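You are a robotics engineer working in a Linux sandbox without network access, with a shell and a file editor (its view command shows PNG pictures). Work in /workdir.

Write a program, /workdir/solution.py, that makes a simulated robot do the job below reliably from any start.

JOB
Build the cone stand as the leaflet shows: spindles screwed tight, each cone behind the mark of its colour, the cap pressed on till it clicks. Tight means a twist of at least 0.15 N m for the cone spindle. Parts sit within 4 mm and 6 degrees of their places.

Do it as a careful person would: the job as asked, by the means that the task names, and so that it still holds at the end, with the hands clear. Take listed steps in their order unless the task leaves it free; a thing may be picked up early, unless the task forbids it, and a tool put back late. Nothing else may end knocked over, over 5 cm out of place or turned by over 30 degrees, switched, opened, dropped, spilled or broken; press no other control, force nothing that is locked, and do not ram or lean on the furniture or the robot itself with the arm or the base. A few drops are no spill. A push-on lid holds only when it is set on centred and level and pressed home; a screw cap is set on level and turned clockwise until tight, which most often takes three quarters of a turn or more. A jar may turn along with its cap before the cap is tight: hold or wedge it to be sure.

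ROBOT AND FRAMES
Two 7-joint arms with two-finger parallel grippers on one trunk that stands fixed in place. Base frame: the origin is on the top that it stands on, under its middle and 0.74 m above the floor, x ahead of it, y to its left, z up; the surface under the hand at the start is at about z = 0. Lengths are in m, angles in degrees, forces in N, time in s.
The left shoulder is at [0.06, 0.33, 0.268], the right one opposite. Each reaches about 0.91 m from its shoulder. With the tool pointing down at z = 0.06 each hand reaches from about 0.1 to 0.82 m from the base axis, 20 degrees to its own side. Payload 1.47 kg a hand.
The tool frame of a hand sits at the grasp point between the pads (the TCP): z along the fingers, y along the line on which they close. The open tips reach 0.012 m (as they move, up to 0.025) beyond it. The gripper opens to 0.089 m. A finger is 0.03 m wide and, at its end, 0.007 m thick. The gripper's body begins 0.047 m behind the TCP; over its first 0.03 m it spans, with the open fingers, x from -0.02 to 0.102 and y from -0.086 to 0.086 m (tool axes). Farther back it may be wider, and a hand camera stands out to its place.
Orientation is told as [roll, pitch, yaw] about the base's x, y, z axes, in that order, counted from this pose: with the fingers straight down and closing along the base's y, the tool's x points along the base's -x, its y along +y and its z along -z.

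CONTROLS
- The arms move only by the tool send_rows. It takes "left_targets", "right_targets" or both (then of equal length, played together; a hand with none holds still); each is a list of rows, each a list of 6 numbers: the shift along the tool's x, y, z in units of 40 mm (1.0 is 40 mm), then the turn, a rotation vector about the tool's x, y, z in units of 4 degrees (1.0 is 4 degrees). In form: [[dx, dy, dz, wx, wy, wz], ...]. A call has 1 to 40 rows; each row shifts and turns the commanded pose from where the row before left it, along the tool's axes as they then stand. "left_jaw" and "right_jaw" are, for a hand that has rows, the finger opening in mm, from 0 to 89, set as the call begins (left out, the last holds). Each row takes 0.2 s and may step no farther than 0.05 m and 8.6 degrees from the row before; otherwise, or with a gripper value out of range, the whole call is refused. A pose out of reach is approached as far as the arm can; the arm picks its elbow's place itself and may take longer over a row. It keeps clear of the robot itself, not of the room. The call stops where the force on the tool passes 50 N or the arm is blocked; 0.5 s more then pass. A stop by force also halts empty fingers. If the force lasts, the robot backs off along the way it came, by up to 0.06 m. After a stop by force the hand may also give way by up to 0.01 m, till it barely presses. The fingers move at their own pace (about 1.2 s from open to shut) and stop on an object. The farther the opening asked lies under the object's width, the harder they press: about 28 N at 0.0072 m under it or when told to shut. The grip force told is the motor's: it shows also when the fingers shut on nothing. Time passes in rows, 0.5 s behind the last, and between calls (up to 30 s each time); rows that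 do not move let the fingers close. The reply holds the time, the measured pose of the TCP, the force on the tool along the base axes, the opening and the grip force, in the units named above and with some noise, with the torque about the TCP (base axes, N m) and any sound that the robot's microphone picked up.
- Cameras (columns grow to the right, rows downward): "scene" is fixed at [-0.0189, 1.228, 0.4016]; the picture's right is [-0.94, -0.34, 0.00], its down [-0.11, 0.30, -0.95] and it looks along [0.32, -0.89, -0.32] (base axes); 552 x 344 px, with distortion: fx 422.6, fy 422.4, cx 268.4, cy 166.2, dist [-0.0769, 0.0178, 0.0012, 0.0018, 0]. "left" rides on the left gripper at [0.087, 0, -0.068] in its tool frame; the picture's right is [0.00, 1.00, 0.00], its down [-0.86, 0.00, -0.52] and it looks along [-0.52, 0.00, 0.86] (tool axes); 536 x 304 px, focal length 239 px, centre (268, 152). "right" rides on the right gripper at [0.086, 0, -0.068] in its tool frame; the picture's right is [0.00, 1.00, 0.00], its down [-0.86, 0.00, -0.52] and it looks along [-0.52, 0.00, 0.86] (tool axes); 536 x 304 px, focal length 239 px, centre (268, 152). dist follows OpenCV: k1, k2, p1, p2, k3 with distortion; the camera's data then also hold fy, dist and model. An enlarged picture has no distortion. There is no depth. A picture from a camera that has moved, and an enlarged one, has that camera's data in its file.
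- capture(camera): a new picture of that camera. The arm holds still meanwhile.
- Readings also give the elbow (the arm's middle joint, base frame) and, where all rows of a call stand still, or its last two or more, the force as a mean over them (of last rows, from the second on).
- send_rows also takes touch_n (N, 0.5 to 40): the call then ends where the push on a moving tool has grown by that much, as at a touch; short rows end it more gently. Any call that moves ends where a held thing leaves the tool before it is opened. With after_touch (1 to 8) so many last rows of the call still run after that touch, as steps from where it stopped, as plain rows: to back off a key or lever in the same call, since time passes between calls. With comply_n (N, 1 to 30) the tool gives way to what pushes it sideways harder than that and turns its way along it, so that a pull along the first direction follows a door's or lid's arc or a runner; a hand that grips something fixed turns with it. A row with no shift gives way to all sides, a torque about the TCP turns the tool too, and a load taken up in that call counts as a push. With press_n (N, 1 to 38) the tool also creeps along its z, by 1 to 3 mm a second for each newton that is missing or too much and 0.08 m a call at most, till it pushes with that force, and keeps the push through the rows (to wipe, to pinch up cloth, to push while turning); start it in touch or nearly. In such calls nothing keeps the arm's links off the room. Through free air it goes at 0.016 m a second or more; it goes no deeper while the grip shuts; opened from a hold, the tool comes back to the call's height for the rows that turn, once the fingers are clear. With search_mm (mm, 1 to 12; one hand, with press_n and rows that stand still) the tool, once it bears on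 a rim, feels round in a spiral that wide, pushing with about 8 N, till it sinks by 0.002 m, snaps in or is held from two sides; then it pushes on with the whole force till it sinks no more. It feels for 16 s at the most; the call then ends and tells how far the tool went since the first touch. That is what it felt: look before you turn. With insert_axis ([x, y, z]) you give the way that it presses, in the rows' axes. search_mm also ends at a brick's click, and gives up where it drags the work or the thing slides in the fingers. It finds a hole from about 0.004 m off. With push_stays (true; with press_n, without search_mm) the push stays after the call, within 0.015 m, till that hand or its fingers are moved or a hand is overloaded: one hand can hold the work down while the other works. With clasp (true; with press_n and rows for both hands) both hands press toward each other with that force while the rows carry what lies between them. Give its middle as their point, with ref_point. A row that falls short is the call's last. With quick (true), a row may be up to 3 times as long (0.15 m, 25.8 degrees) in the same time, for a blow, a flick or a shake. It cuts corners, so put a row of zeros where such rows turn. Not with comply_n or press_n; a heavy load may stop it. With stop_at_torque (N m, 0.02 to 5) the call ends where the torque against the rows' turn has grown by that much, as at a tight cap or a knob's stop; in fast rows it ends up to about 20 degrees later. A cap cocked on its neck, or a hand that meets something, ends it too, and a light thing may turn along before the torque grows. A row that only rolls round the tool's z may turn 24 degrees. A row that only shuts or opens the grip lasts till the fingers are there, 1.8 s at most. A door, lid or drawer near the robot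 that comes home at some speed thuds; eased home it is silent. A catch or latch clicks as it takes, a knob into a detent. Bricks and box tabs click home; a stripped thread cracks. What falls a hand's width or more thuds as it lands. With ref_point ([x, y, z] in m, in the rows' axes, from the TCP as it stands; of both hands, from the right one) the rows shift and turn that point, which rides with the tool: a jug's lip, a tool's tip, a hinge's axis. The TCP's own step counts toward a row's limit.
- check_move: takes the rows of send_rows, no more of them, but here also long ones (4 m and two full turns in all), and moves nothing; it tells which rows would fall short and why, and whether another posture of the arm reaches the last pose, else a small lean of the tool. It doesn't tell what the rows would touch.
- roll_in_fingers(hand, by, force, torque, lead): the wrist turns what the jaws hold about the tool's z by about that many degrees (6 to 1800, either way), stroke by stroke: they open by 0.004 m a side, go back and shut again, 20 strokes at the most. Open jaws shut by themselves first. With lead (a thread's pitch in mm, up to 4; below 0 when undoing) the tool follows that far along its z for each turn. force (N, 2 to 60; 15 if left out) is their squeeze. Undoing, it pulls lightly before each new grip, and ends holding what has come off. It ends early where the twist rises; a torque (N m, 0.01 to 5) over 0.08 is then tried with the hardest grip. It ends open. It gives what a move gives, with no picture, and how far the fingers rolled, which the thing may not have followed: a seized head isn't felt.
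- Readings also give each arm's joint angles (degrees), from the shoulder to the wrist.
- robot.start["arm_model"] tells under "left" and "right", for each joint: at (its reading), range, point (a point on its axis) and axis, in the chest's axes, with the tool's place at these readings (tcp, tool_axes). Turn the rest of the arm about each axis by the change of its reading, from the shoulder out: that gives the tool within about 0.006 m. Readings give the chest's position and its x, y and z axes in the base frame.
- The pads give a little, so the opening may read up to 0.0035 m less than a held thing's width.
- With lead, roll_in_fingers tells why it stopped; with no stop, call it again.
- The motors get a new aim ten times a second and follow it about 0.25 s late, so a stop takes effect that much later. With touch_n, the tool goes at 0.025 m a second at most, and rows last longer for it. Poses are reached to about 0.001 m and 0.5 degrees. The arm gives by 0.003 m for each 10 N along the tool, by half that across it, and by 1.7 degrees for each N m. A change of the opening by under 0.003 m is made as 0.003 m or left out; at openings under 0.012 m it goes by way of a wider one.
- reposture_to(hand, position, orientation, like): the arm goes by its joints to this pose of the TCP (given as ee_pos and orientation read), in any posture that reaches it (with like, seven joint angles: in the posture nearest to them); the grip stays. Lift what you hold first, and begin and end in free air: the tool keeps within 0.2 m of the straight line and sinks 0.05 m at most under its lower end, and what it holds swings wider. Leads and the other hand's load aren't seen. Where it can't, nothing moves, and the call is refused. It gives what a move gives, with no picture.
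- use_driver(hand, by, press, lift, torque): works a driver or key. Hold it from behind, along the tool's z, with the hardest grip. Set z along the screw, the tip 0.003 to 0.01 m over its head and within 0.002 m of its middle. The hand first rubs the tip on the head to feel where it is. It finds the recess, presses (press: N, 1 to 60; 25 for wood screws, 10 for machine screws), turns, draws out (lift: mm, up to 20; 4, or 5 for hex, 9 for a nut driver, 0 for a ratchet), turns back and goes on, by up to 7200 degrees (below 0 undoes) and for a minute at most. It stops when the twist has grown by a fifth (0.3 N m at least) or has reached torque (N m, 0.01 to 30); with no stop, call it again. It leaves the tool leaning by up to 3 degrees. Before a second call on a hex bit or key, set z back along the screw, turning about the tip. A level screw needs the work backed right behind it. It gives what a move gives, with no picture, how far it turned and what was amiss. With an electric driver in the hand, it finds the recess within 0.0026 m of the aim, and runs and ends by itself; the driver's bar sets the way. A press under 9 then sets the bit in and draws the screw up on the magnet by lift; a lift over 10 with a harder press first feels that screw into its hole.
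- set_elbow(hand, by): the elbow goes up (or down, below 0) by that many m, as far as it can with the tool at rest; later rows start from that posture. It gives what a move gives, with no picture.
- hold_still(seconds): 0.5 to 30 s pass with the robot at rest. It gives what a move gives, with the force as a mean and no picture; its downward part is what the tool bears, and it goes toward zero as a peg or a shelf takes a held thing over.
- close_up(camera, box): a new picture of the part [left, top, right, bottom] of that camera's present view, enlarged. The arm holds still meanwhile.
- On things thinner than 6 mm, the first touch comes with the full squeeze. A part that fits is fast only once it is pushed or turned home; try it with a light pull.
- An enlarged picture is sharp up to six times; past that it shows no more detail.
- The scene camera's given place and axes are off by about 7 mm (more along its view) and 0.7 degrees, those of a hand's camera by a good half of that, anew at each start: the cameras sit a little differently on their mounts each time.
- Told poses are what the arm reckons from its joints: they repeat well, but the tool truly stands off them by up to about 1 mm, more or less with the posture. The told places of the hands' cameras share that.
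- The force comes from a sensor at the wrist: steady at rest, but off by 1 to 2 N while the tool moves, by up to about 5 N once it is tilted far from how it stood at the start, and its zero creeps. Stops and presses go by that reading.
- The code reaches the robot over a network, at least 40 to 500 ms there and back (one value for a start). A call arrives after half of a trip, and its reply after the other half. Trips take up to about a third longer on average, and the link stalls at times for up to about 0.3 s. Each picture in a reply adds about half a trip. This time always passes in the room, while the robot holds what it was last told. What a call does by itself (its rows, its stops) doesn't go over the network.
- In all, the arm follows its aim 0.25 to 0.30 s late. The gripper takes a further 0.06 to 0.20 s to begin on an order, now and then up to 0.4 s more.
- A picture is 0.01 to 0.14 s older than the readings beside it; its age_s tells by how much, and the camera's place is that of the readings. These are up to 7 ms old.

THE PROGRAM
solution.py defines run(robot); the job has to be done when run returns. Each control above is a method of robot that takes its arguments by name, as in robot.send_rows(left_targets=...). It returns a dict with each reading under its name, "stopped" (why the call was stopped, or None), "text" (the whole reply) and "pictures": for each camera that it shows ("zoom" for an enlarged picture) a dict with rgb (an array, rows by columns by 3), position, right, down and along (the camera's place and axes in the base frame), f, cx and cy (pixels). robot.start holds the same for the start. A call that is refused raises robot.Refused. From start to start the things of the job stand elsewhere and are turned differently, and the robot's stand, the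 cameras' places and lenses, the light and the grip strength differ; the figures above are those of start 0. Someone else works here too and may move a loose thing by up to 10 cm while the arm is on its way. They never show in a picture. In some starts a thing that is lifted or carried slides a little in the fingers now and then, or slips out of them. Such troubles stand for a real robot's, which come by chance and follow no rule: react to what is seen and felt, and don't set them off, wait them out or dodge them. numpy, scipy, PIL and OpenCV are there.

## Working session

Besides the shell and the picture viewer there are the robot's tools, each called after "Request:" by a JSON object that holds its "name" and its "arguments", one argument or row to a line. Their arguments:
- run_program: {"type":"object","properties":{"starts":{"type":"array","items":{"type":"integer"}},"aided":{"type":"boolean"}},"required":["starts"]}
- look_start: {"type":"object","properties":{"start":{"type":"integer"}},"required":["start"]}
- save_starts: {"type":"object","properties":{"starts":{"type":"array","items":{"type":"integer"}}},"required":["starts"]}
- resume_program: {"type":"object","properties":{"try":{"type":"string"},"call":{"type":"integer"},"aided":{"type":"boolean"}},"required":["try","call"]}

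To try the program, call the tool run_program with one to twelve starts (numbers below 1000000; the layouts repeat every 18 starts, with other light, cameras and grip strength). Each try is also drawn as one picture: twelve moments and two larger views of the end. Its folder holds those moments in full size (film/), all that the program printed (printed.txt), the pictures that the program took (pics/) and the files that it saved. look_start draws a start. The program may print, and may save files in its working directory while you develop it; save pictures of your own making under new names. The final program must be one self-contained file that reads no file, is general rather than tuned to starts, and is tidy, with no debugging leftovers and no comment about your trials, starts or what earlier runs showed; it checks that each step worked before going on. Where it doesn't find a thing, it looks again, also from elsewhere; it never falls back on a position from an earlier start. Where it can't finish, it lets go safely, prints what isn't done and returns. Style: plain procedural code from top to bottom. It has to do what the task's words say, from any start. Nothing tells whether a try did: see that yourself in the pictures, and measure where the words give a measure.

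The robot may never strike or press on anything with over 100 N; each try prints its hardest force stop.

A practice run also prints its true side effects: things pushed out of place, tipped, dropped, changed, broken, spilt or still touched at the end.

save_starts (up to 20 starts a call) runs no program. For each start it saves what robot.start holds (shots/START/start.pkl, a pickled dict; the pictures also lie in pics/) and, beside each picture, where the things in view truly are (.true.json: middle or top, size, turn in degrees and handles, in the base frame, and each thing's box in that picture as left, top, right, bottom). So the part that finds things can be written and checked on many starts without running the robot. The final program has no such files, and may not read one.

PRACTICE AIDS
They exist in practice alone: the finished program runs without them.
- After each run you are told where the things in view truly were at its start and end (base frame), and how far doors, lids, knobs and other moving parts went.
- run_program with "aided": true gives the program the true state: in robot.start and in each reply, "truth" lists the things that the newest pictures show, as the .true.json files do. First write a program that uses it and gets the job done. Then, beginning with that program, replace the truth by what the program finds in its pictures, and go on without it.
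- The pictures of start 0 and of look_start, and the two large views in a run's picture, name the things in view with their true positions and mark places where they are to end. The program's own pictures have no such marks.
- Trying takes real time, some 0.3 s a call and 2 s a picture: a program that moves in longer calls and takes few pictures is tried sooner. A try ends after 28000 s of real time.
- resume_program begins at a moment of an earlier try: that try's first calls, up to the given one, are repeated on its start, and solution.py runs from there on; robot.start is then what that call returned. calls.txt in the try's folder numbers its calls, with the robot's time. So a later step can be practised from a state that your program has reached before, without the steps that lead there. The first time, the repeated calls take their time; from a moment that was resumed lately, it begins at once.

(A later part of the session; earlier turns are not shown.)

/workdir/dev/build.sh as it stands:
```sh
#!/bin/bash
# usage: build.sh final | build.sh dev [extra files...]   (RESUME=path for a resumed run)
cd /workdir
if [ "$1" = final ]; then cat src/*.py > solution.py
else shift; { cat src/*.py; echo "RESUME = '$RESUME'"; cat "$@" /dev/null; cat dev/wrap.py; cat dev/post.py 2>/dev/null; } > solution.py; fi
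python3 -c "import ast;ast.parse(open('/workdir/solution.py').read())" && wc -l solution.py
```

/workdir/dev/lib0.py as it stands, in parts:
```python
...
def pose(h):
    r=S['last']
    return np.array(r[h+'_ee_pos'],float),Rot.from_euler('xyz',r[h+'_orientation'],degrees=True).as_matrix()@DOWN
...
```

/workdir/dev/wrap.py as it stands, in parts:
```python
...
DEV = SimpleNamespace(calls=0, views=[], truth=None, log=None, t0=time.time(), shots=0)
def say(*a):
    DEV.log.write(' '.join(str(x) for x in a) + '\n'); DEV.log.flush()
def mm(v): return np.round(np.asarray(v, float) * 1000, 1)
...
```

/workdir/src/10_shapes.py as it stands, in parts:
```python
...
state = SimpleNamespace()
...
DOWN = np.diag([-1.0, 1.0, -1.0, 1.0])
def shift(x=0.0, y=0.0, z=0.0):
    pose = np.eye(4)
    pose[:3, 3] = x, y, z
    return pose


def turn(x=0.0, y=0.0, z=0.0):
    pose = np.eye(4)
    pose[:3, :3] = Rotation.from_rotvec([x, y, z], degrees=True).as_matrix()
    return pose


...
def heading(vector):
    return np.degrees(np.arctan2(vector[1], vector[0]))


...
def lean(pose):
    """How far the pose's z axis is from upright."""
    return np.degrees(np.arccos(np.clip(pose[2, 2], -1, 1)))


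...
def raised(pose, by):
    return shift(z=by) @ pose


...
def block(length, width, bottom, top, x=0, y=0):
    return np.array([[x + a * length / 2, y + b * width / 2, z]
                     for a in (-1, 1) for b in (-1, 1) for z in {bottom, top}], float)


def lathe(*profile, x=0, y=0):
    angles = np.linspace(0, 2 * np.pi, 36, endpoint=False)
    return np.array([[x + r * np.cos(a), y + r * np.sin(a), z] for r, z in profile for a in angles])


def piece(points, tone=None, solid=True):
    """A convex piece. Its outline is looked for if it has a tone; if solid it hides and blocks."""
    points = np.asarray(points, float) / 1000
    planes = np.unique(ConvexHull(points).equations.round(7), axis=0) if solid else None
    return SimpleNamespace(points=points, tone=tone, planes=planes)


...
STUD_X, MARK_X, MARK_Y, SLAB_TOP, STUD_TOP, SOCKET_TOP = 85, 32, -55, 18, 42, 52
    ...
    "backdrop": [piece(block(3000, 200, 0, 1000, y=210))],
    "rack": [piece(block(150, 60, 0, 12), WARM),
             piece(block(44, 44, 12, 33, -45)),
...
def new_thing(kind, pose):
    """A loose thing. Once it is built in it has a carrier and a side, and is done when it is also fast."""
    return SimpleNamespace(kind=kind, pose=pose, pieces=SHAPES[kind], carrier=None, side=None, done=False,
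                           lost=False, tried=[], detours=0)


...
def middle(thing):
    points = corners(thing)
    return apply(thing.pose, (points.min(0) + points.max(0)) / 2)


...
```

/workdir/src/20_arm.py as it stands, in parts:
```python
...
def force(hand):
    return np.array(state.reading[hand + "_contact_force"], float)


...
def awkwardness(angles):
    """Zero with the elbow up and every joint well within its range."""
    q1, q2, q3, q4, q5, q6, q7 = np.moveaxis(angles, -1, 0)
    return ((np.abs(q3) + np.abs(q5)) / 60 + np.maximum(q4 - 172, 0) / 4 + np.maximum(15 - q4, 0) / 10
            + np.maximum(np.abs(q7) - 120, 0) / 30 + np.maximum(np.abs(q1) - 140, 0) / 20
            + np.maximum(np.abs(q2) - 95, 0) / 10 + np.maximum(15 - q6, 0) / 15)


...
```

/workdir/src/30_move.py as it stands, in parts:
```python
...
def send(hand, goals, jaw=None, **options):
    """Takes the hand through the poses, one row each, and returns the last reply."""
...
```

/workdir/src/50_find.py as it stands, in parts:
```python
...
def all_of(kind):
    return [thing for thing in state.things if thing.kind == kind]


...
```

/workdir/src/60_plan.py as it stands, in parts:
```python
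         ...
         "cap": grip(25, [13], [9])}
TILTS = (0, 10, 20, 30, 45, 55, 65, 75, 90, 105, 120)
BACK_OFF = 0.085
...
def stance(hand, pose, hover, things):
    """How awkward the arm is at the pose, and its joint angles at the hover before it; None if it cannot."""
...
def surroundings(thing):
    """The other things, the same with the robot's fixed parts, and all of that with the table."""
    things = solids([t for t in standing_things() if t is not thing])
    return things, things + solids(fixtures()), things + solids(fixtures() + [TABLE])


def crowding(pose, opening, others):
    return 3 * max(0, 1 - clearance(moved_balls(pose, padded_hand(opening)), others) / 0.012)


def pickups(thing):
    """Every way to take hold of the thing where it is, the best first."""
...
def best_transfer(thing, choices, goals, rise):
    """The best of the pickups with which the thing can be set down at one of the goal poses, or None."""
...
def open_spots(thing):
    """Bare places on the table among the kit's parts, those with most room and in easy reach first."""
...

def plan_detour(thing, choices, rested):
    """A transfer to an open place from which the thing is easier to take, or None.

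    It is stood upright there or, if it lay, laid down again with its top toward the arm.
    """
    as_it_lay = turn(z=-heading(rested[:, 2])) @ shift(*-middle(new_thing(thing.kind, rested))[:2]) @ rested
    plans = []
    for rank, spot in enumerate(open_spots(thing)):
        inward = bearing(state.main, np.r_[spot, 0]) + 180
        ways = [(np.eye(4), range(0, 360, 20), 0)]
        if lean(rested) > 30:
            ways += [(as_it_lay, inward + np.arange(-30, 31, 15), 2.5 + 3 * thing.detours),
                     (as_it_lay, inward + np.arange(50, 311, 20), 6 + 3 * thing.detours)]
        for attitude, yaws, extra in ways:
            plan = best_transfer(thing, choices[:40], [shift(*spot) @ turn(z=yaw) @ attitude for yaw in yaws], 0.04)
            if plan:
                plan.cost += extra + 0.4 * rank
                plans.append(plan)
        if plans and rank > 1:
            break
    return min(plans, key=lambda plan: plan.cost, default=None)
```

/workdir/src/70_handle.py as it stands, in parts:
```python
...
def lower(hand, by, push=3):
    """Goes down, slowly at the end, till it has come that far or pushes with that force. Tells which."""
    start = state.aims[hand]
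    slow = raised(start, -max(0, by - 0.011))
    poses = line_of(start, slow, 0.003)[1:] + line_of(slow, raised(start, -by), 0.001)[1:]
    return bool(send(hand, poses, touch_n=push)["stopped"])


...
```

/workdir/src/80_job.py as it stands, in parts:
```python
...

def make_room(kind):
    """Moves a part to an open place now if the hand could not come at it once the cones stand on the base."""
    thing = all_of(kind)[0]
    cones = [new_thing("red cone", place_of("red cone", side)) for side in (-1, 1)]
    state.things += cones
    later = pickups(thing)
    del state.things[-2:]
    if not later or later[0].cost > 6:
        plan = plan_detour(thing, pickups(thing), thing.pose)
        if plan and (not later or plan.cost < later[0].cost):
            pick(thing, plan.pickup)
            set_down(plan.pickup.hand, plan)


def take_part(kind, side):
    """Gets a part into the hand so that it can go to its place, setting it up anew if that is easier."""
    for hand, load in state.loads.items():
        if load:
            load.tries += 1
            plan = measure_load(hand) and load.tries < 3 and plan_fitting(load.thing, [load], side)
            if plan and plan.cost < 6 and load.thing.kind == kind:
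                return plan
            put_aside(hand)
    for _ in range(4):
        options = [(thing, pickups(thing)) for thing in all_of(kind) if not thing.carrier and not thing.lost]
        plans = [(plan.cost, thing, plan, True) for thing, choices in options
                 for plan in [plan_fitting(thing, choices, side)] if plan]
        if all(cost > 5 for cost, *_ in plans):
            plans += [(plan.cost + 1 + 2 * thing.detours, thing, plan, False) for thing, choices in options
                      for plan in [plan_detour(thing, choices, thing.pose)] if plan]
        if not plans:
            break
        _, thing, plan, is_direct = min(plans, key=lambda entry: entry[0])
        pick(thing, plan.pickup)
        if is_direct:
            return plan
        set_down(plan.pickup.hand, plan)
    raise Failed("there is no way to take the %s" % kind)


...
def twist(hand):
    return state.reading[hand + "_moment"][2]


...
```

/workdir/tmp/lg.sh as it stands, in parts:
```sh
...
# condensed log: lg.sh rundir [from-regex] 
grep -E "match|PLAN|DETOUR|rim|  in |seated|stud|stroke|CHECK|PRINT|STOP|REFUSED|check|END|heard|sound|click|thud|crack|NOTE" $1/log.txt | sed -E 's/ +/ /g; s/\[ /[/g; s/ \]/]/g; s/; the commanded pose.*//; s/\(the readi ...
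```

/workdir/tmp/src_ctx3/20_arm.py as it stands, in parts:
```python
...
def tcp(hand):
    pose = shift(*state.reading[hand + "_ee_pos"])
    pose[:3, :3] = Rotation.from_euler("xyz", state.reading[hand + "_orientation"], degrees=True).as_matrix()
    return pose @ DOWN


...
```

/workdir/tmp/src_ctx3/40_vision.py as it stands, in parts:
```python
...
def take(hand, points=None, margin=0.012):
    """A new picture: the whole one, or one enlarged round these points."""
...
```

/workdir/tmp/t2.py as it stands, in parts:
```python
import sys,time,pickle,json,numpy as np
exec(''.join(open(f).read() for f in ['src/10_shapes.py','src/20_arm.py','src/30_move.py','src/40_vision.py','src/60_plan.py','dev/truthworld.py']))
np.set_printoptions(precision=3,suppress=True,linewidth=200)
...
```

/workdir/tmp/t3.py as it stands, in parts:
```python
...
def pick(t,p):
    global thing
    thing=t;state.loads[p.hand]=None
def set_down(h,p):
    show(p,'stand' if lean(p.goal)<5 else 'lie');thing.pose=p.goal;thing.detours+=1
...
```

View /workdir/tmp/a.png

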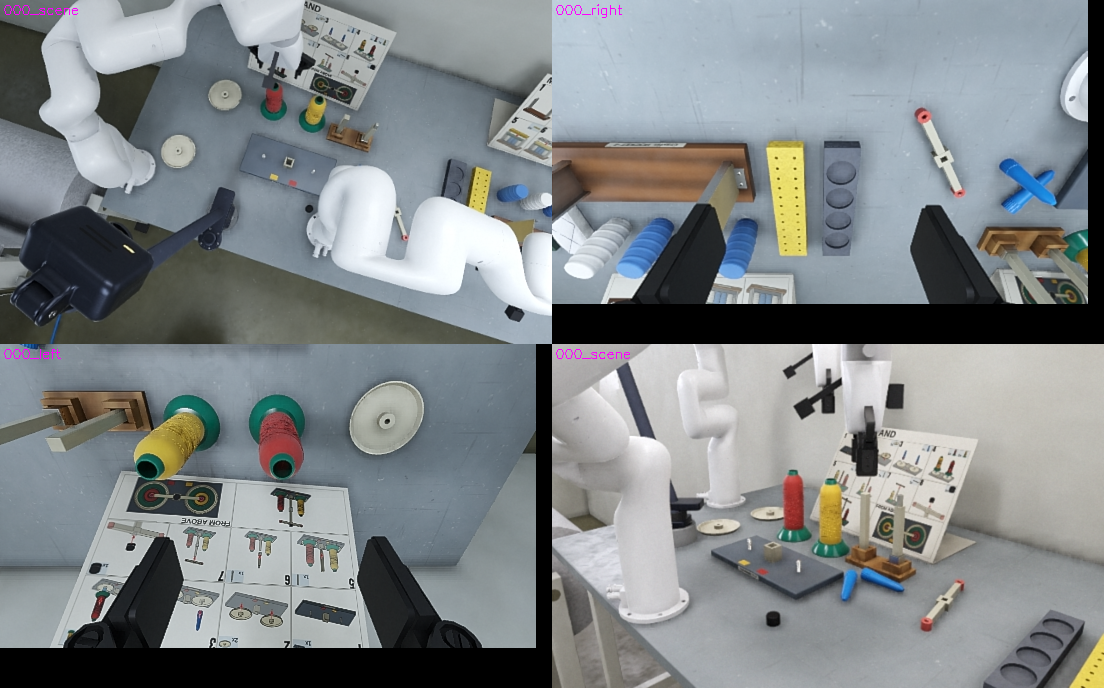

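```bash
cd /workdir; cat > dev/ed.py <<'EOF'
def sub(path, old, new):
    s=open(path).read()
    assert s.count(old)==1, (path, old, s.count(old))
    open(path,'w').write(s.replace(old,new))
def cut(path, start, end, new):
    s=open(path).read()
    i=s.index(start); j=s.index(end,i) if end else len(s)
    open(path,'w').write(s[:i]+new+s[j:])
EOF
python3 - <<'EOF'
exec(open('/workdir/dev/ed.py').read())
sub('src/10_shapes.py','''    "rack": [''','''    "finished stand": [piece(block(24, 24, 0, 304)), piece(block(190, 24, 280, 296))]
                      + [piece(lathe(*profile, x=x)) for x in (-STUD_X, STUD_X)
                         for profile in (((58, 18), (58, 28), (26, 46)), ((26, 46), (26, 192)))],
    "rack": [''')
sub('src/20_arm.py','np.maximum(15 - q6, 0) / 15)','np.maximum(15 - q6, 0) / 25)')
sub('src/60_plan.py','TILTS = (0, 10, 20, 30, 45,','TILTS = (0, 10, 20, 30, 37, 45,')
cut('src/60_plan.py','def plan_detour',None,'''def righting_cost(thing, pose):
    """How awkward the slanting grasp would be with which the thing, lying at this pose, can be stood up."""
    things, others, _ = surroundings(thing)
    grasp = shift(*middle(new_thing(thing.kind, pose))[:2], 0.03) @ turn(z=heading(pose[:, 2])) @ DOWN @ turn(y=30)
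    arm = stance(state.main, grasp, grasp @ shift(z=-BACK_OFF), things)
    return arm.cost + 3 * crowding(grasp, 0.04, others) + 3 if arm else 20


def plan_detour(thing, choices, rested):
    """A transfer to an open place from which the thing is easier to take, upright or as it lay; or None."""
    as_it_lay = shift(*-middle(new_thing(thing.kind, rested))[:2]) @ rested
    plans = []
    for rank, spot in enumerate(open_spots(thing)):
        turns = [shift(*spot) @ turn(z=yaw) for yaw in range(0, 360, 20)]
        ways = [(0, turns)]
        if lean(rested) > 30:
            ways += [(righting_cost(thing, pose @ as_it_lay), [pose @ as_it_lay]) for pose in turns]
        for later, goals in sorted(ways, key=lambda way: way[0])[:7]:
            plan = best_transfer(thing, choices[:40], goals, 0.04)
            if plan:
                plan.cost = max(plan.cost, later) + 0.2 * later + 0.3 * rank
                plans.append(plan)
        if plans and rank > 1:
            break
    return min(plans, key=lambda plan: plan.cost, default=None)


''')
cut('src/80_job.py','def make_room','def take_part','''def make_room(kind):
    """Moves a part to an open place now if the hand could hardly come at it beside the finished stand."""
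    thing = all_of(kind)[0]
    state.things.append(new_thing("finished stand", state.base.pose))
    later = [pickup for pickup in pickups(thing) if pickup.hand == state.main and pickup.cost < 6]
    state.things.pop()
    plan = not later and plan_detour(thing, pickups(thing), thing.pose)
    if plan:
        pick(thing, plan.pickup)
        set_down(plan.pickup.hand, plan)


''')
sub('src/80_job.py','plan.cost + 1 + 2 * thing.detours','plan.cost + 0.5 + 3 * thing.detours')
EOF
(python3 tmp/t3.py "[1,3,5,6,7,8,9]" > tmp/o1.txt 2>&1 & python3 tmp/t3.py "[10,11,12,13,15,16,17]" > tmp/o2.txt 2>&1; wait); cat tmp/o1.txt tmp/o2.txt | sed -E 's/ +/ /g; s/\[ /[/g; s/^(layout [0-9]+).*/\1/' | cut -c1-210
```

```text
layout 1
 spindle direct l cost 5.9/7.6 tilt -65 slant 29 roll 0 tip 62 open 38 q [153 36 -106 152 11 54 110] -> [-53 2 5 141 20 99 14] 
 time 42.6
layout 3
 spindle direct l cost 3.4/4.8 tilt -55 slant 39 roll 0 tip 44 open 38 q [137 41 -85 140 12 65 120] -> [-47 -6 2 147 20 91 15] 
 time 38.3
layout 5
 spindle lie l cost 6.9/8.6 tilt 90 slant 20 roll -20 tip 10 open 38 q [39 -45 -8 177 -35 41 -22] -> [-57 16 3 122 2 62 84] [305.3 639.5]
 spindle direct l cost 2.5/4.1 tilt -65 slant 29 roll 0 tip 44 open 38 q [-140 20 64 130 10 54 -122] -> [53 2 -8 145 -23 95 -14] 
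 time 45.2
layout 6
 spindle stand l cost 1.6/4.3 tilt 65 slant 29 roll 0 tip 44 open 38 q [48 -15 3 155 -18 65 -26] -> [-143 61 63 109 2 74 -119] [250. 706.]
 time 47.6
layout 7
 spindle lie l cost 1.8/5.3 tilt -105 slant 11 roll 0 tip 46 open 38 q [11 -38 0 169 8 58 36] -> [-72 8 -1 137 19 35 81] [170.3 743.2]
 spindle direct l cost 2.4/4.1 tilt -65 slant 29 roll 0 tip 44 open 38 q [-1 25 -54 121 -7 57 120] -> [26 -4 12 152 -28 92 -16] 
 time 49.9
layout 8
 cap stand r cost 3.6/4.2 tilt -30 slant 30 roll 0 tip 8 open 41 q [65 -29 -1 166 -3 74 -3] -> [79 30 -1 103 0 77 -2] [149. 88.]
 spindle lie r cost 0.9/5.3 tilt -105 slant 11 roll 0 tip 46 open 38 q [-13 -34 -1 166 3 58 15] -> [67 8 5 137 -20 35 -81] [182.5 77. ]
 spindle direct r cost 2.8/3.9 tilt -55 slant 39 roll 0 tip 44 open 38 q [-7 39 57 114 2 64 -120] -> [41 5 0 134 -8 96 -6] 
 time 53.7
layout 9
 spindle lie l cost 1.7/5.7 tilt -90 slant 4 roll 0 tip 62 open 38 q [39 -41 0 172 -3 45 30] -> [-60 8 -3 137 7 37 -119] [304.8 649.2]
 spindle direct l cost 2.5/4.1 tilt -65 slant 29 roll 0 tip 44 open 38 q [-129 28 58 120 1 61 -123] -> [53 2 -8 145 -23 95 -14] 
 time 44.8
layout 10
 spindle direct r cost 2.7/4.1 tilt -65 slant 29 roll 0 tip 44 open 38 q [-119 32 103 154 -4 35 -88] -> [78 24 -2 114 -17 105 -14] 
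 spindle lie r cost 3.7/5.7 tilt 75 slant 19 roll 0 tip 61 open 38 q [3 20 -3 110 15 65 33] -> [-18 7 5 137 24 46 50] [442.6 -299.2]
 spindle direct r cost 2.5/4.1 tilt -65 slant 29 roll 0 tip 44 open 38 q [-88 23 69 130 5 55 -120] -> [1 23 -1 115 24 103 16] 
 time 50.2
layout 11
 spindle direct l cost 2.8/4.4 tilt -65 slant 29 roll 0 tip 44 open 38 q [42 -40 54 167 4 48 102] -> [53 2 -9 145 -23 95 -14] 
 bar direct l cost 3.0/3.3 tilt 0 slant 0 roll 0 tip 12 open 40 q [-37 0 62 136 0 44 -70] -> [-22 -55 0 132 0 104 68] 
 time 39.8
layout 12
 spindle lie l cost 0.5/5.3 tilt -105 slant 11 roll 0 tip 46 open 38 q [28 -28 0 162 -2 57 -6] -> [-64 8 -5 137 20 36 80] [200.2 734.3]
 spindle direct l cost 2.4/3.7 tilt -65 slant 29 roll 0 tip 44 open 38 q [6 26 -56 121 -6 56 119] -> [-63 26 2 111 8 108 7] 
 spindle lie l cost 6.1/8.0 tilt -120 slant 26 roll 0 tip 10 open 30 q [7 0 35 137 -18 65 -29] -> [-49 22 -2 115 -22 62 -38] [293.4 721.2]
 spindle direct l cost 2.5/4.3 tilt -65 slant 29 roll 0 tip 44 open 38 q [-171 29 88 144 1 32 -86] -> [26 -4 12 152 -28 92 -16] 
 time 56.0
layout 13
 spindle lie l cost 1.1/5.3 tilt -105 slant 11 roll 0 tip 46 open 38 q [43 -34 2 167 -9 54 -46] -> [-61 9 0 137 -19 35 -82] [278.8 699.5]
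 spindle direct l cost 2.4/3.5 tilt -65 slant 29 roll 0 tip 44 open 38 q [-135 28 56 119 4 58 -119] -> [-52 27 1 109 -1 109 0] 
 spindle lie l cost 10.1/11.8 tilt 90 slant 20 roll -20 tip 10 open 30 q [65 -83 -57 178 -77 80 -22] -> [-61 21 1 116 -3 64 74] [272.7 692.8]
 spindle direct l cost 2.9/4.3 tilt -55 slant 39 roll 0 tip 44 open 38 q [-128 42 51 103 -1 73 -126] -> [-20 -1 -14 142 13 94 10] 
 time 55.8
layout 15
 spindle lie l cost 2.2/5.3 tilt -105 slant 11 roll 0 tip 46 open 38 q [14 -41 -1 170 8 59 38] -> [-66 8 -3 137 20 34 84] [202.5 731. ]
 spindle direct l cost 2.4/4.1 tilt -65 slant 29 roll 0 tip 44 open 38 q [4 28 -55 118 -3 59 120] -> [26 -4 12 152 -28 92 -16] 
 time 48.6
layout 16
 spindle lie l cost 3.2/5.3 tilt 90 slant 3 roll 0 tip 62 open 38 q [22 -42 0 171 0 54 -2] -> [-71 10 3 134 4 37 66] [277.7 690.6]
 spindle direct l cost 2.3/3.6 tilt -65 slant 28 roll 0 tip 44 open 38 q [-131 28 54 118 2 60 -122] -> [-63 26 2 111 8 108 7] 
 spindle lie l cost 2.1/5.3 tilt -105 slant 11 roll 0 tip 29 open 38 q [29 -35 1 169 -14 46 -86] -> [-77 7 5 139 19 33 87] [195.9 728. ]
 spindle direct l cost 2.4/4.1 tilt -65 slant 29 roll 0 tip 44 open 38 q [1 30 -55 116 -1 61 122] -> [26 -4 12 152 -28 92 -16] 
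 time 57.6
layout 17
 spindle direct l cost 3.0/4.6 tilt -65 slant 29 roll 0 tip 44 open 38 q [-2 -33 65 158 3 47 105] -> [53 2 -8 145 -23 95 -14] 
 bar direct l cost 4.3/5.1 tilt -20 slant 20 roll 0 tip 5 open 40 q [30 -55 37 172 43 80 24] -> [-45 -46 0 129 15 111 48] 
 time 42.2
```

```bash
cd /workdir; cat > dev/post.py <<'EOF'
EXP = SimpleNamespace(pull=True, undo=True)
def truth_of(name):
    return [(t['centre'], t.get('yaw'), t.get('tilt')) for t in (DEV.truth or []) if t['name'] == name]
_start_thread = start_thread
def start_thread(hand, goal, entry):
    _start_thread(hand, goal, entry)
    if EXP.pull:
        EXP.pull = False
        for k in range(5):
            send(hand, [raised(state.aims[hand], 0.001)])
            say('NOTE pull', mm(state.loads[hand].thing.pose[2, 3]), force(hand))
            if force(hand)[2] < -5: break
        lower(hand, 0.009)
_pull_tight = pull_tight
def pull_tight(hand, rest):
    if not EXP.undo: return _pull_tight(hand, rest)
    for k in range(14):
        take(hand); before = truth_of('cone spindle')
        send(hand, [state.aims[hand] @ turn(z=3)])
        say('NOTE on', round(heading(tcp(hand)[:, 0]), 1), round(twist(hand) - rest, 2), before)
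    EXP.undo = False
    for k in range(14):
        take(hand); before = truth_of('cone spindle')
        send(hand, [state.aims[hand] @ turn(z=-3)])
        say('NOTE off', round(heading(tcp(hand)[:, 0]), 1), round(twist(hand) - rest, 2), before)
    return 0.1
EOF
dev/build.sh dev
```

```text
1895 solution.py
```

Request:
{"name": "run_program", "arguments": {
  "starts": [8,10],
  "aided": true
}}

```text
start 8: the program ran to its end; ended at 140 s after 78 calls; force stops 0; side effects: ts cap is still touched; picture: runs/016_start8/film.png
truly, at the start (base frame, m): cone dish middle [0.155, 0.216, 0.007], turned -88.0 degrees; thread cone middle [0.407, -0.18, 0.084], turned -14.0 degrees; cone dish middle [0.399, 0.136, 0.007], turned -99.0 degrees; thread cone middle [0.407, -0.04, 0.084], turned -163.0 degrees; lower pole middle [0.385, -0.275, 0.087], turned -90.0 degrees; upper pole middle [0.385, -0.365, 0.094], turned -90.0 degrees; thread guide bar middle [0.186, -0.532, 0.008], turned 34.0 degrees; cone spindle middle [0.254, -0.362, 0.01], turned 149.0 degrees; cone spindle middle [0.205, -0.414, 0.048], turned 22.0 degrees; pole cap middle [0.109, -0.258, 0.009], turned 29.0 degrees; leaflet middle [0.603, -0.12, 0.133], turned -95.0 degrees; base foam middle [0.29, -0.695, 0.012], turned 0.0 degrees; latex layer middle [0.29, -0.783, 0.012], turned 0.0 degrees; cone stand base middle [0.225, -0.15, 0.026], turned -90.0 degrees; pocket spring middle [0.355, -0.874, 0.05], turned 70.0 degrees; pocket spring middle [0.355, -0.958, 0.05], turned 0.0 degrees
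truly, at the end (base frame, m): cone dish middle [0.155, 0.216, 0.007], turned -88.0 degrees; thread cone middle [0.407, -0.18, 0.084], turned -14.0 degrees; cone dish middle [0.399, 0.136, 0.007], turned -99.0 degrees; thread cone middle [0.407, -0.04, 0.084], turned -163.0 degrees; lower pole middle [0.385, -0.275, 0.087], turned -90.0 degrees; upper pole middle [0.385, -0.365, 0.094], turned -90.0 degrees; thread guide bar middle [0.186, -0.532, 0.008], turned 34.0 degrees; cone spindle middle [0.254, -0.362, 0.01], turned 149.0 degrees; cone spindle middle [0.205, -0.414, 0.048], turned 22.0 degrees; pole cap middle [0.109, -0.258, 0.018], turned 29.0 degrees; cone stand base middle [0.225, -0.15, 0.026], turned -90.0 degrees
Trouble: the right hand did not get where it should (out of reach).
Trouble: the right hand did not get where it should (out of reach).
Trouble: the right hand did not get where it should (out of reach).
Trouble: the right hand did not get where it should (out of reach).
Trouble: the right hand did not get where it should (out of reach).
Trouble: the right hand did not get where it should (out of reach).
Trouble: the right hand did not get where it should (out of reach).
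Trouble: the right hand did not get where it should (out of reach).
Trouble: the right hand did not get where it should (out of reach).
Trouble: the right hand did not get where it should (out of reach).
Trouble: the right hand did not get where it should (out of reach).
Trouble: the right hand did not get where it should (out of reach).
Trouble: the right hand did not get where it should (out of reach).
Trouble: the right hand did not get where it should (out of reach).
Not done: the dish on the first stud.
Not done: the dish on the second stud.
Not done: the spindle on the first stud.
Not done: the spindle on the second stud.
Not done: the yellow cone on the first stud.
Not done: the red cone on the second stud.
Not done: the lower pole.
Not done: the upper pole.
Not done: the bar.
Not done: the cap.

start 10: the program ran to its end; ended at 112 s after 44 calls; force stops 0; side effects: none; picture: runs/016_start10/film.png
truly, at the start (base frame, m): cone dish middle [0.09, 0.084, 0.007], turned -130.0 degrees; thread cone middle [0.393, -0.065, 0.084], turned 41.0 degrees; cone dish middle [0.219, 0.199, 0.007], turned 170.0 degrees; thread cone middle [0.301, 0.03, 0.084], turned 65.0 degrees; lower pole middle [0.467, -0.134, 0.087], turned -45.0 degrees; upper pole middle [0.53, -0.198, 0.094], turned -45.0 degrees; thread guide bar middle [0.596, -0.335, 0.008], turned 55.0 degrees; cone spindle middle [0.423, -0.273, 0.01], turned -102.0 degrees; cone spindle middle [0.495, -0.251, 0.01], turned -41.0 degrees; pole cap middle [0.288, -0.386, 0.009], turned 27.0 degrees; leaflet middle [0.549, 0.066, 0.133], turned -48.0 degrees; cone stand base middle [0.265, -0.159, 0.026], turned -45.0 degrees; base foam middle [0.696, -0.499, 0.012], turned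 45.0 degrees
truly, at the end (base frame, m): cone dish middle [0.09, 0.084, 0.007], turned -130.0 degrees; thread cone middle [0.393, -0.065, 0.084], turned 41.0 degrees; cone dish middle [0.219, 0.199, 0.007], turned 170.0 degrees; thread cone middle [0.301, 0.03, 0.084], turned 65.0 degrees; lower pole middle [0.467, -0.134, 0.087], turned -45.0 degrees; upper pole middle [0.53, -0.198, 0.094], turned -45.0 degrees; thread guide bar middle [0.596, -0.335, 0.008], turned 55.0 degrees; cone spindle middle [0.423, -0.273, 0.01], turned -102.0 degrees; cone spindle middle [0.495, -0.251, 0.01], turned -41.0 degrees; pole cap middle [0.288, -0.386, 0.009], turned 27.0 degrees
Trouble: no clear way for the right hand.
Trouble: no clear way for the right hand.
Trouble: no clear way for the right hand.
Trouble: no clear way for the right hand.
Trouble: no clear way for the right hand.
Trouble: no clear way for the right hand.
Trouble: no clear way for the right hand.
Trouble: no clear way for the right hand.
Not done: the dish on the first stud.
Not done: the dish on the second stud.
Not done: the spindle on the first stud.
Not done: the spindle on the second stud.
Not done: the yellow cone on the first stud.
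Not done: the red cone on the second stud.
Not done: the lower pole.
Not done: the upper pole.
Not done: the bar.
Not done: the cap.
```

```bash
cd /workdir; grep -v "match" runs/016_start8/log.txt | sed -E 's/ +/ /g; s/; the commanded pose.*//' | cut -c1-300 | head -62; echo; grep -v "match" runs/016_start10/log.txt | sed -E 's/ +/ /g; s/; the commanded pose.*//' | cut -c1-220 | head -42
```

```text
#1 t1 send_r l {targets: 2} p[387.4 -53.8 399.7] F[0.1, 0.1, -0.3] M[-0.03, 0.02, 0.01] g88.7 
#2 t3 send_r r {targets: 4} p[ 68.8 -729.7 399.8] F[0.1, 0.0, 0.2] M[-0.01, 0.02, 0.0] g88.7 
#3 t6 repost l {like: [50, -51, 0, 133, 0, 83, 0]} p[235. 124.6 400.1] F[0.2, 0.0, -0.1] M[-0.01, 0.04, 0.02] g88.7 q[ 48 -51 1 133 1 83 -1] 
#4 t7 send_r l {targets: 1} p[235.2 124.4 400.3] F[0.1, 0.1, -0.2] M[-0.03, 0.03, 0.01] g88.7 
#6 t10 repost r {like: [-89, -51, 0, 133, 0, 83, 0]} p[ 66.3 -599.4 399.9] F[-0.1, 0.7, 0.0] M[-0.1, -0.02, -0.01] g88.7 q[-86 -51 -1 133 -2 83 2] 
#7 t11 send_r r {targets: 1} p[ 66.3 -599.6 400.1] F[0.0, 0.7, 0.1] M[-0.09, 0.0, -0.01] g88.7 
#9 t12 send_r l {targets: 2} p[189.5 177.3 399.8] F[0.2, 0.2, -0.3] M[-0.04, 0.03, 0.01] g88.7 
#10 t16 repost r {like: [30, -29, 0, 120, 0, 74, 0]} p[ 393.7 -134.4 400. ] F[0.6, -0.6, -0.2] M[0.09, 0.08, 0.03] g88.7 q[ 29 -29 1 120 1 74 -1] 
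#11 t17 send_r r {targets: 1} p[ 393.9 -134.9 399.7] F[0.5, -0.7, -0.2] M[0.1, 0.07, 0.03] g88.7 
#13 t20 repost l {like: [-70, -64, 0, 137, 0, 92, 0]} p[128.2 518.1 399.5] F[0.1, 0.0, -0.1] M[-0.02, 0.02, -0.01] g88.7 q[-70 -64 0 137 0 92 0] 
#14 t21 send_r l {targets: 1} p[128.6 518.1 399.7] F[0.2, 0.2, -0.1] M[-0.04, 0.03, -0.01] g88.7 
#15 t24 repost r {like: [66, -17, 0, 111, 0, 71, 0]} p[244.6 79.9 399.9] F[0.5, -0.5, -0.2] M[0.08, 0.06, 0.03] g88.7 q[ 67 -17 -1 110 0 71 0] 
#16 t26 send_r r {targets: 1} p[244.1 81. 399.8] F[0.3, -0.4, 0.0] M[0.06, 0.04, 0.03] g88.7 
#18 t28 repost r {like: [-27, -55, 0, 134, 0, 85, 0]} p[ 284.9 -443.4 400.3] F[0.1, 0.0, -0.6] M[-0.01, -0.01, -0.01] g88.7 q[-26 -55 0 134 0 85 1] 
#19 t29 send_r r {targets: 1} p[ 285. -443.4 400.2] F[0.1, 0.0, -0.6] M[-0.01, -0.01, 0.0] g88.7 
#21 t37 repost r {like: [30, -29, 0, 120, 0, 74, 0]} p[ 393.9 -135.2 399.5] F[0.2, -0.4, -0.3] M[0.05, 0.01, 0.02] g88.7 q[ 29 -29 1 120 0 73 -1] 
#22 t38 send_r r {targets: 1} p[ 393.9 -135.3 399.5] F[0.2, -0.3, -0.3] M[0.05, 0.02, 0.01] g88.7 
#24 t41 repost r {like: [0, -19, 0, 113, 0, 72, 0]} p[ 496.2 -326.2 399.8] F[0.2, -0.2, -0.5] M[0.02, 0.01, 0.01] g88.7 q[ 0 -20 0 113 0 71 0] 
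#25 t43 send_r r {targets: 1} p[ 496.6 -327.3 399.8] F[-0.1, -0.3, -0.6] M[0.03, -0.03, 0.01] g88.7 
#27 t64 repost r {like: [47, -48, 0, 147, 0, 81, 0]} p[ 226.7 -151.5 276.5] F[0.0, 0.2, 0.5] M[-0.03, 0.0, 0.0] g88.7 q[ 46 -48 1 147 1 80 -1] 
#28 t65 send_r r {targets: 1} p[ 227.3 -151.6 276.5] F[0.1, 0.4, 0.3] M[-0.06, 0.01, -0.01] g88.7 
#30 t68 repost r {like: [58, -46, 0, 153, 0, 72, -70]} p[ 198.4 -117.3 232.1] F[-0.2, 0.1, 0.4] M[-0.01, -0.02, 0.0] g88.7 q[ 57 -45 0 153 0 72 -71] 
#31 t69 send_r r {targets: 1} p[ 198.6 -117.3 232.4] F[-0.2, 0.1, 0.2] M[-0.02, -0.03, -0.01] g88.7 
#33 t73 repost r {like: [38, -45, 1, 153, 0, 72, 70]} p[ 259.2 -172.1 232.1] F[-0.1, 0.3, 0.2] M[-0.05, -0.01, -0.01] g88.7 q[ 37 -45 1 153 1 72 70] 
#34 t74 send_r r {targets: 1} p[ 259.1 -171.9 232.2] F[-0.2, 0.4, 0.2] M[-0.06, -0.02, -0.01] g88.7 
#36 t75 repost r {like: [55, -50, 0, 169, 0, 61, 57]} p[ 189.8 -147.6 152.9] F[0.1, 0.2, 0.0] M[-0.03, 0.01, -0.01] g88.7 q[ 53 -50 2 169 1 61 56] 
#37 t76 send_r r {targets: 1} p[ 190.1 -147.5 153.2] F[0.0, 0.2, 0.0] M[-0.04, 0.0, -0.01] g88.7 
#39 t79 repost r {like: [48, -43, 0, 167, 0, 55, 0]} p[ 223.2 -150.3 142. ] F[-0.3, 0.4, 0.0] M[-0.06, -0.04, 0.0] g88.7 q[ 47 -42 1 167 1 55 -1] 
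#40 t80 send_r r {targets: 1} p[ 223.2 -150.3 141.9] F[-0.3, 0.5, 0.0] M[-0.08, -0.05, 0.0] g88.7 
#42 t82 repost r {like: [41, -50, 0, 169, 0, 61, -57]} p[ 228.3 -183.4 153.8] F[-0.1, 0.1, 0.1] M[-0.02, -0.01, 0.0] g88.7 q[ 41 -50 0 169 0 61 -57] 
#43 t83 send_r r {targets: 1} p[ 228.3 -183.3 153.9] F[-0.1, 0.1, 0.0] M[-0.01, -0.02, -0.01] g88.7 
CHECKPOINT 44 surveyed real 138
PLAN pick cap right tilt -30 cost 3.6 at [ 107.8 -257.2 0. ] lean 0 [ 66. -29. -0. 166. -2. 74. -3.]
#45 t100 repost r {like: [66, -29, 0, 166, -2, 74, -3]} p[ 126. -208.2 103.6] F[-0.8, 1.1, 0.2] M[-0.14, -0.1, 0.08] g88.7 q[ 64 -29 1 166 -2 74 -4] 
#46 t100 send_r r {targets: 1} p[ 126.1 -208.4 103.5] F[-0.7, 1.1, 0.4] M[-0.12, -0.1, 0.07] g88.7 
#47 t102 send_r r {targets: 1, jaw: 41.0} p[ 126.1 -208.3 103.5] F[-0.9, 1.1, 0.3] M[-0.11, -0.12, 0.09] g41.2 
#51 t106 send_r r {targets: 9, touch_n: 5} p[ 119.7 -228.9 68.9] F[-0.7, 1.4, 0.4] M[-0.15, -0.1, 0.08] g41.2 
#53 t110 send_r r {targets: 15, touch_n: 5} p[ 111.9 -249.7 29.5] F[-0.9, 1.2, 0.3] M[-0.13, -0.11, 0.08] g41.2 
#55 t112 send_r r {targets: 1, jaw: 0.0} p[ 112. -249.3 29.7] F[-0.7, 1.4, 0.8] M[-0.13, -0.1, 0.08] g24.8 
#56 t113 send_r r {targets: 8, touch_n: 15} p[ 111.9 -249.4 39. ] F[-0.7, 1.2, 0.3] M[-0.13, -0.1, 0.07] g24.8 right hand out of reach, approached as far as the arm can: row 3 (row 3: the arm would meet the robot's body; short by 0.005 m and 0.0 degrees)
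DETOUR to [139.9 88.5 0. ] lean 0 cost 4.1 [ 78. 29. 1. 104. -1. 77. 0.]
#57 t114 send_r r {targets: 9} p[ 111.9 -249.4 39. ] F[-0.8, 1.2, 0.3] M[-0.13, -0.1, 0.07] g24.8 right hand out of reach, approached as far as the arm can: row 1 (row 1: the arm would meet the robot's body; short by 0.036 m and 0.0 degrees)
PRINT Trouble: the right hand did not get where it should (out of reach).
DETOUR to [139.9 88.5 0. ] lean 0 cost 0.5 [ 78. 29. 1. 103. -1. 77. 0.]
#58 t116 send_r r {targets: 9} p[ 111.9 -249.4 39. ] F[-0.8, 1.1, 0.4] M[-0.12, -0.11, 0.07] g24.8 right hand out of reach, approached as far as the arm can: row 1 (row 1: the arm would meet the robot's body; short by 0.036 m and 0.0 degrees)
PRINT Trouble: the right hand did not get where it should (out of reach).
DETOUR to [139.9 88.5 0. ] lean 0 cost 0.5 [ 78. 29. 1. 103. -1. 77. 0.]
#59 t118 send_r r {targets: 9} p[ 111.9 -249.4 39. ] F[-0.8, 1.1, 0.4] M[-0.12, -0.11, 0.07] g24.8 right hand out of reach, approached as far as the arm can: row 1 (row 1: the arm would meet the robot's body; short by 0.036 m and 0.0 degrees)
PRINT Trouble: the right hand did not get where it should (out of reach).
DETOUR to [139.9 88.5 0. ] lean 0 cost 0.5 [ 78. 29. 1. 103. -1. 77. 0.]
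#61 t120 send_r r {targets: 9} p[ 111.9 -249.4 39. ] F[-0.7, 1.1, 0.3] M[-0.12, -0.09, 0.06] g24.8 right hand out of reach, approached as far as the arm can: row 1 (row 1: the arm would meet the robot's body; short by 0.036 m and 0.0 degrees)
PRINT Trouble: the right hand did not get where it should (out of reach).
DETOUR to [139.9 88.5 0. ] lean 0 cost 0.5 [ 78. 29. 1. 103. -1. 77. 0.]
#63 t122 send_r r {targets: 9} p[ 111.9 -249.4 39. ] F[-0.8, 1.1, 0.4] M[-0.12, -0.1, 0.07] g24.8 right hand out of reach, approached as far as the arm can: row 1 (row 1: the arm would meet the robot's body; short by 0.036 m and 0.0 degrees)
PRINT Trouble: the right hand did not get where it should (out of reach).
DETOUR to [139.9 88.5 0. ] lean 0 cost 0.5 [ 78. 29. 2. 103. -1. 77. 0.]
#65 t125 send_r r {targets: 9} p[ 111.9 -249.4 39. ] F[-0.7, 1.2, 0.4] M[-0.13, -0.09, 0.07] g24.8 right hand out of reach, approached as far as the arm can: row 1 (row 1: the arm would meet the robot's body; short by 0.036 m and 0.0 degrees)
PRINT Trouble: the right hand did not get where it should (out of reach).
DETOUR to [139.9 88.5 0. ] lean 0 cost 0.5 [ 78. 29. 2. 103. -1. 77. 0.]
#67 t127 send_r r {targets: 9} p[ 111.9 -249.4 39. ] F[-0.7, 1.1, 0.3] M[-0.12, -0.1, 0.07] g24.8 right hand out of reach, approached as far as the arm can: row 1 (row 1: the arm would meet the robot's body; short by 0.036 m and 0.0 degrees)
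PRINT Trouble: the right hand did not get where it should (out of reach).
DETOUR to [139.9 88.5 0. ] lean 0 cost 0.5 [ 78. 29. 2. 103. -1. 77. 0.]

#1 t1 send_r l {targets: 2} p[388.3 45.8 399.1] F[-0.1, 0.5, -0.1] M[-0.08, 0.0, 0.01] g88.8 
#2 t2 send_r r {targets: 4} p[ 438.2 -366.8 400.8] F[0.0, -0.3, 0.5] M[0.03, -0.01, 0.0] g88.8 
#3 t6 repost l {like: [41, -51, 0, 133, 0, 83, 0]} p[264.1 153.2 399.5] F[0.5, 0.4, 0.2] M[-0.05, 0.08, -0.03] g88.8 q[ 41 -51 0 133 0 83 0] 
#4 t7 send_r l {targets: 1} p[264.2 153.2 399.9] F[0.8, 0.5, 0.3] M[-0.06, 0.11, -0.03] g88.8 
#6 t11 repost r {like: [-6, -51, 0, 133, 0, 83, 0]} p[ 328.5 -356.3 399.8] F[0.2, 0.4, 0.5] M[-0.07, 0.06, -0.01] g88.8 q[ -5 -51 0 133 0 83 0] 
#7 t12 send_r r {targets: 1} p[ 328.6 -356.5 399.8] F[0.1, 0.3, 0.4] M[-0.04, 0.04, -0.01] g88.8 
#9 t14 send_r l {targets: 2} p[211.4 198.9 399.9] F[0.7, 0.2, 0.6] M[-0.02, 0.12, -0.02] g88.8 
#10 t16 repost r {like: [42, -18, 0, 112, 0, 71, 0]} p[386.9 -34.4 399.5] F[0.2, 0.2, 0.2] M[-0.04, 0.03, 0.01] g88.8 q[ 41 -19 1 112 1 71 -1] 
#11 t18 send_r r {targets: 1} p[386.9 -33.3 399.5] F[0.1, 0.4, 0.5] M[-0.06, 0.04, 0.0] g88.8 
#13 t20 repost r {like: [12, -17, 0, 111, 0, 71, 0]} p[ 499.7 -236. 400.4] F[0.1, 0.5, 0.9] M[-0.07, 0.05, -0.01] g88.8 q[ 12 -17 0 111 0 71 0] 
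#14 t20 send_r r {targets: 1} p[ 500.2 -235. 400.2] F[0.1, 0.7, 0.6] M[-0.11, 0.04, -0.02] g88.8 
#16 t23 repost l {like: [0, -64, 0, 137, 0, 92, 0]} p[260. 330.5 400.5] F[0.9, 0.1, 0.9] M[-0.01, 0.16, 0.0] g88.8 q[ 0 -64 0 137 0 92 0] 
#17 t24 send_r l {targets: 1} p[259.9 330. 400.3] F[0.8, 0.2, 0.6] M[-0.03, 0.14, 0.0] g88.8 
#18 t27 repost r {like: [84, -24, 0, 116, 0, 72, 0]} p[107.1 81.6 399.8] F[-0.6, 0.3, 0.6] M[-0.06, -0.08, -0.02] g88.8 q[ 81 -24 2 116 1 72 -1] 
#19 t28 send_r r {targets: 1} p[105.8 81.6 400. ] F[-0.5, 0.3, 0.4] M[-0.06, -0.06, -0.02] g88.8 
#21 t32 repost r {like: [0, -17, 0, 111, 0, 71, 0]} p[ 510. -328.5 400.1] F[0.0, 0.4, 0.4] M[-0.05, 0.01, -0.01] g88.8 q[ 0 -17 0 110 0 72 0] 
#22 t33 send_r r {targets: 1} p[ 509.9 -329.1 399.9] F[-0.1, 0.0, 0.7] M[-0.01, 0.02, 0.01] g88.8 
#24 t59 repost r {like: [41, -42, 0, 144, 0, 78, 0]} p[ 264.8 -154.2 276.2] F[0.3, 0.5, 0.0] M[-0.09, 0.03, 0.01] g88.8 q[ 40 -42 1 144 0 78 -1] 
#25 t60 send_r r {targets: 1} p[ 264.8 -154. 276.4] F[-0.2, 0.3, 0.4] M[-0.05, -0.02, 0.01] g88.8 
#27 t62 repost r {like: [48, -39, 1, 149, 1, 69, -72]} p[ 245.5 -118.3 234.7] F[-0.3, 0.2, 0.4] M[-0.03, -0.04, 0.01] g88.8 q[ 48 -39 1 149 0 69 -72] 
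#28 t63 send_r r {targets: 1} p[ 245.6 -118.3 234.6] F[-0.1, 0.2, 0.4] M[-0.04, -0.01, 0.01] g88.8 
#30 t67 repost r {like: [30, -39, 0, 149, 0, 70, 70]} p[ 301.2 -187.7 234.7] F[-0.5, 0.3, 0.5] M[-0.05, -0.06, 0.01] g88.8 q[ 29 -39 1 150 1 70 70] 
#31 t68 send_r r {targets: 1} p[ 301.1 -187.5 234.7] F[-0.3, 0.2, 0.6] M[-0.05, -0.04, 0.01] g88.8 
#33 t69 repost r {like: [45, -42, 0, 164, 0, 57, 56]} p[ 238. -152.9 155.9] F[-0.1, 0.3, 0.3] M[-0.05, 0.0, 0.02] g88.8 q[ 44 -42 1 164 1 58 54] 
#34 t70 send_r r {targets: 1} p[ 238.1 -153. 156. ] F[0.0, 0.2, 0.4] M[-0.04, 0.02, 0.01] g88.8 
#36 t72 repost r {like: [40, -34, 1, 162, 0, 52, 0]} p[ 267.9 -155. 143.7] F[0.3, 0.5, 0.0] M[-0.08, 0.06, 0.01] g88.8 q[ 40 -34 0 162 0 52 0] 
#37 t73 send_r r {targets: 1} p[ 267.7 -155. 143.7] F[-0.2, 0.4, 0.0] M[-0.07, -0.02, 0.01] g88.8 
#39 t75 repost r {like: [36, -42, -1, 165, -1, 58, -54]} p[ 263.3 -187. 156. ] F[0.0, 0.3, 0.6] M[-0.05, 0.0, 0.01] g88.8 q[ 36 -42 -1 165 -1 58 -54] 
#40 t76 send_r r {targets: 1} p[ 263.3 -187. 155.9] F[0.0, 0.2, 0.5] M[-0.03, 0.01, 0.02] g88.8 
CHECKPOINT 41 surveyed real 128
PLAN pick dish right tilt 0 cost 0.0 at [219.3 199.4 0. ] lean 0 [ 72. 23. 1. 106. -1. 51. 2.]
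PRINT Trouble: no clear way for the right hand.
PLAN pick dish right tilt 0 cost 0.1 at [219.3 199.4 0. ] lean 0 [ 73. 23. -0. 106. 0. 51. 21.]
PRINT Trouble: no clear way for the right hand.
PLAN pick dish right tilt 0 cost 0.1 at [219.3 199.4 0. ] lean 0 [ 75. 23. -2. 106. 1. 51. -20.]
PRINT Trouble: no clear way for the right hand.
PLAN pick dish right tilt 0 cost 0.2 at [219.3 199.4 0. ] lean 0 [ 73. 23. -0. 106. 0. 51. -39.]
PRINT Trouble: no clear way for the right hand.
PLAN pick dish right tilt 0 cost 0.2 at [219.3 199.4 0. ] lean 0 [ 75. 23. -2. 106. 1. 51. 40.]
PRINT Trouble: no clear way for the right hand.
PLAN pick dish right tilt 0 cost 0.3 at [219.3 199.4 0. ] lean 0 [ 72. 23. 1. 106. -1. 51. -58.]
PRINT Trouble: no clear way for the right hand.
```

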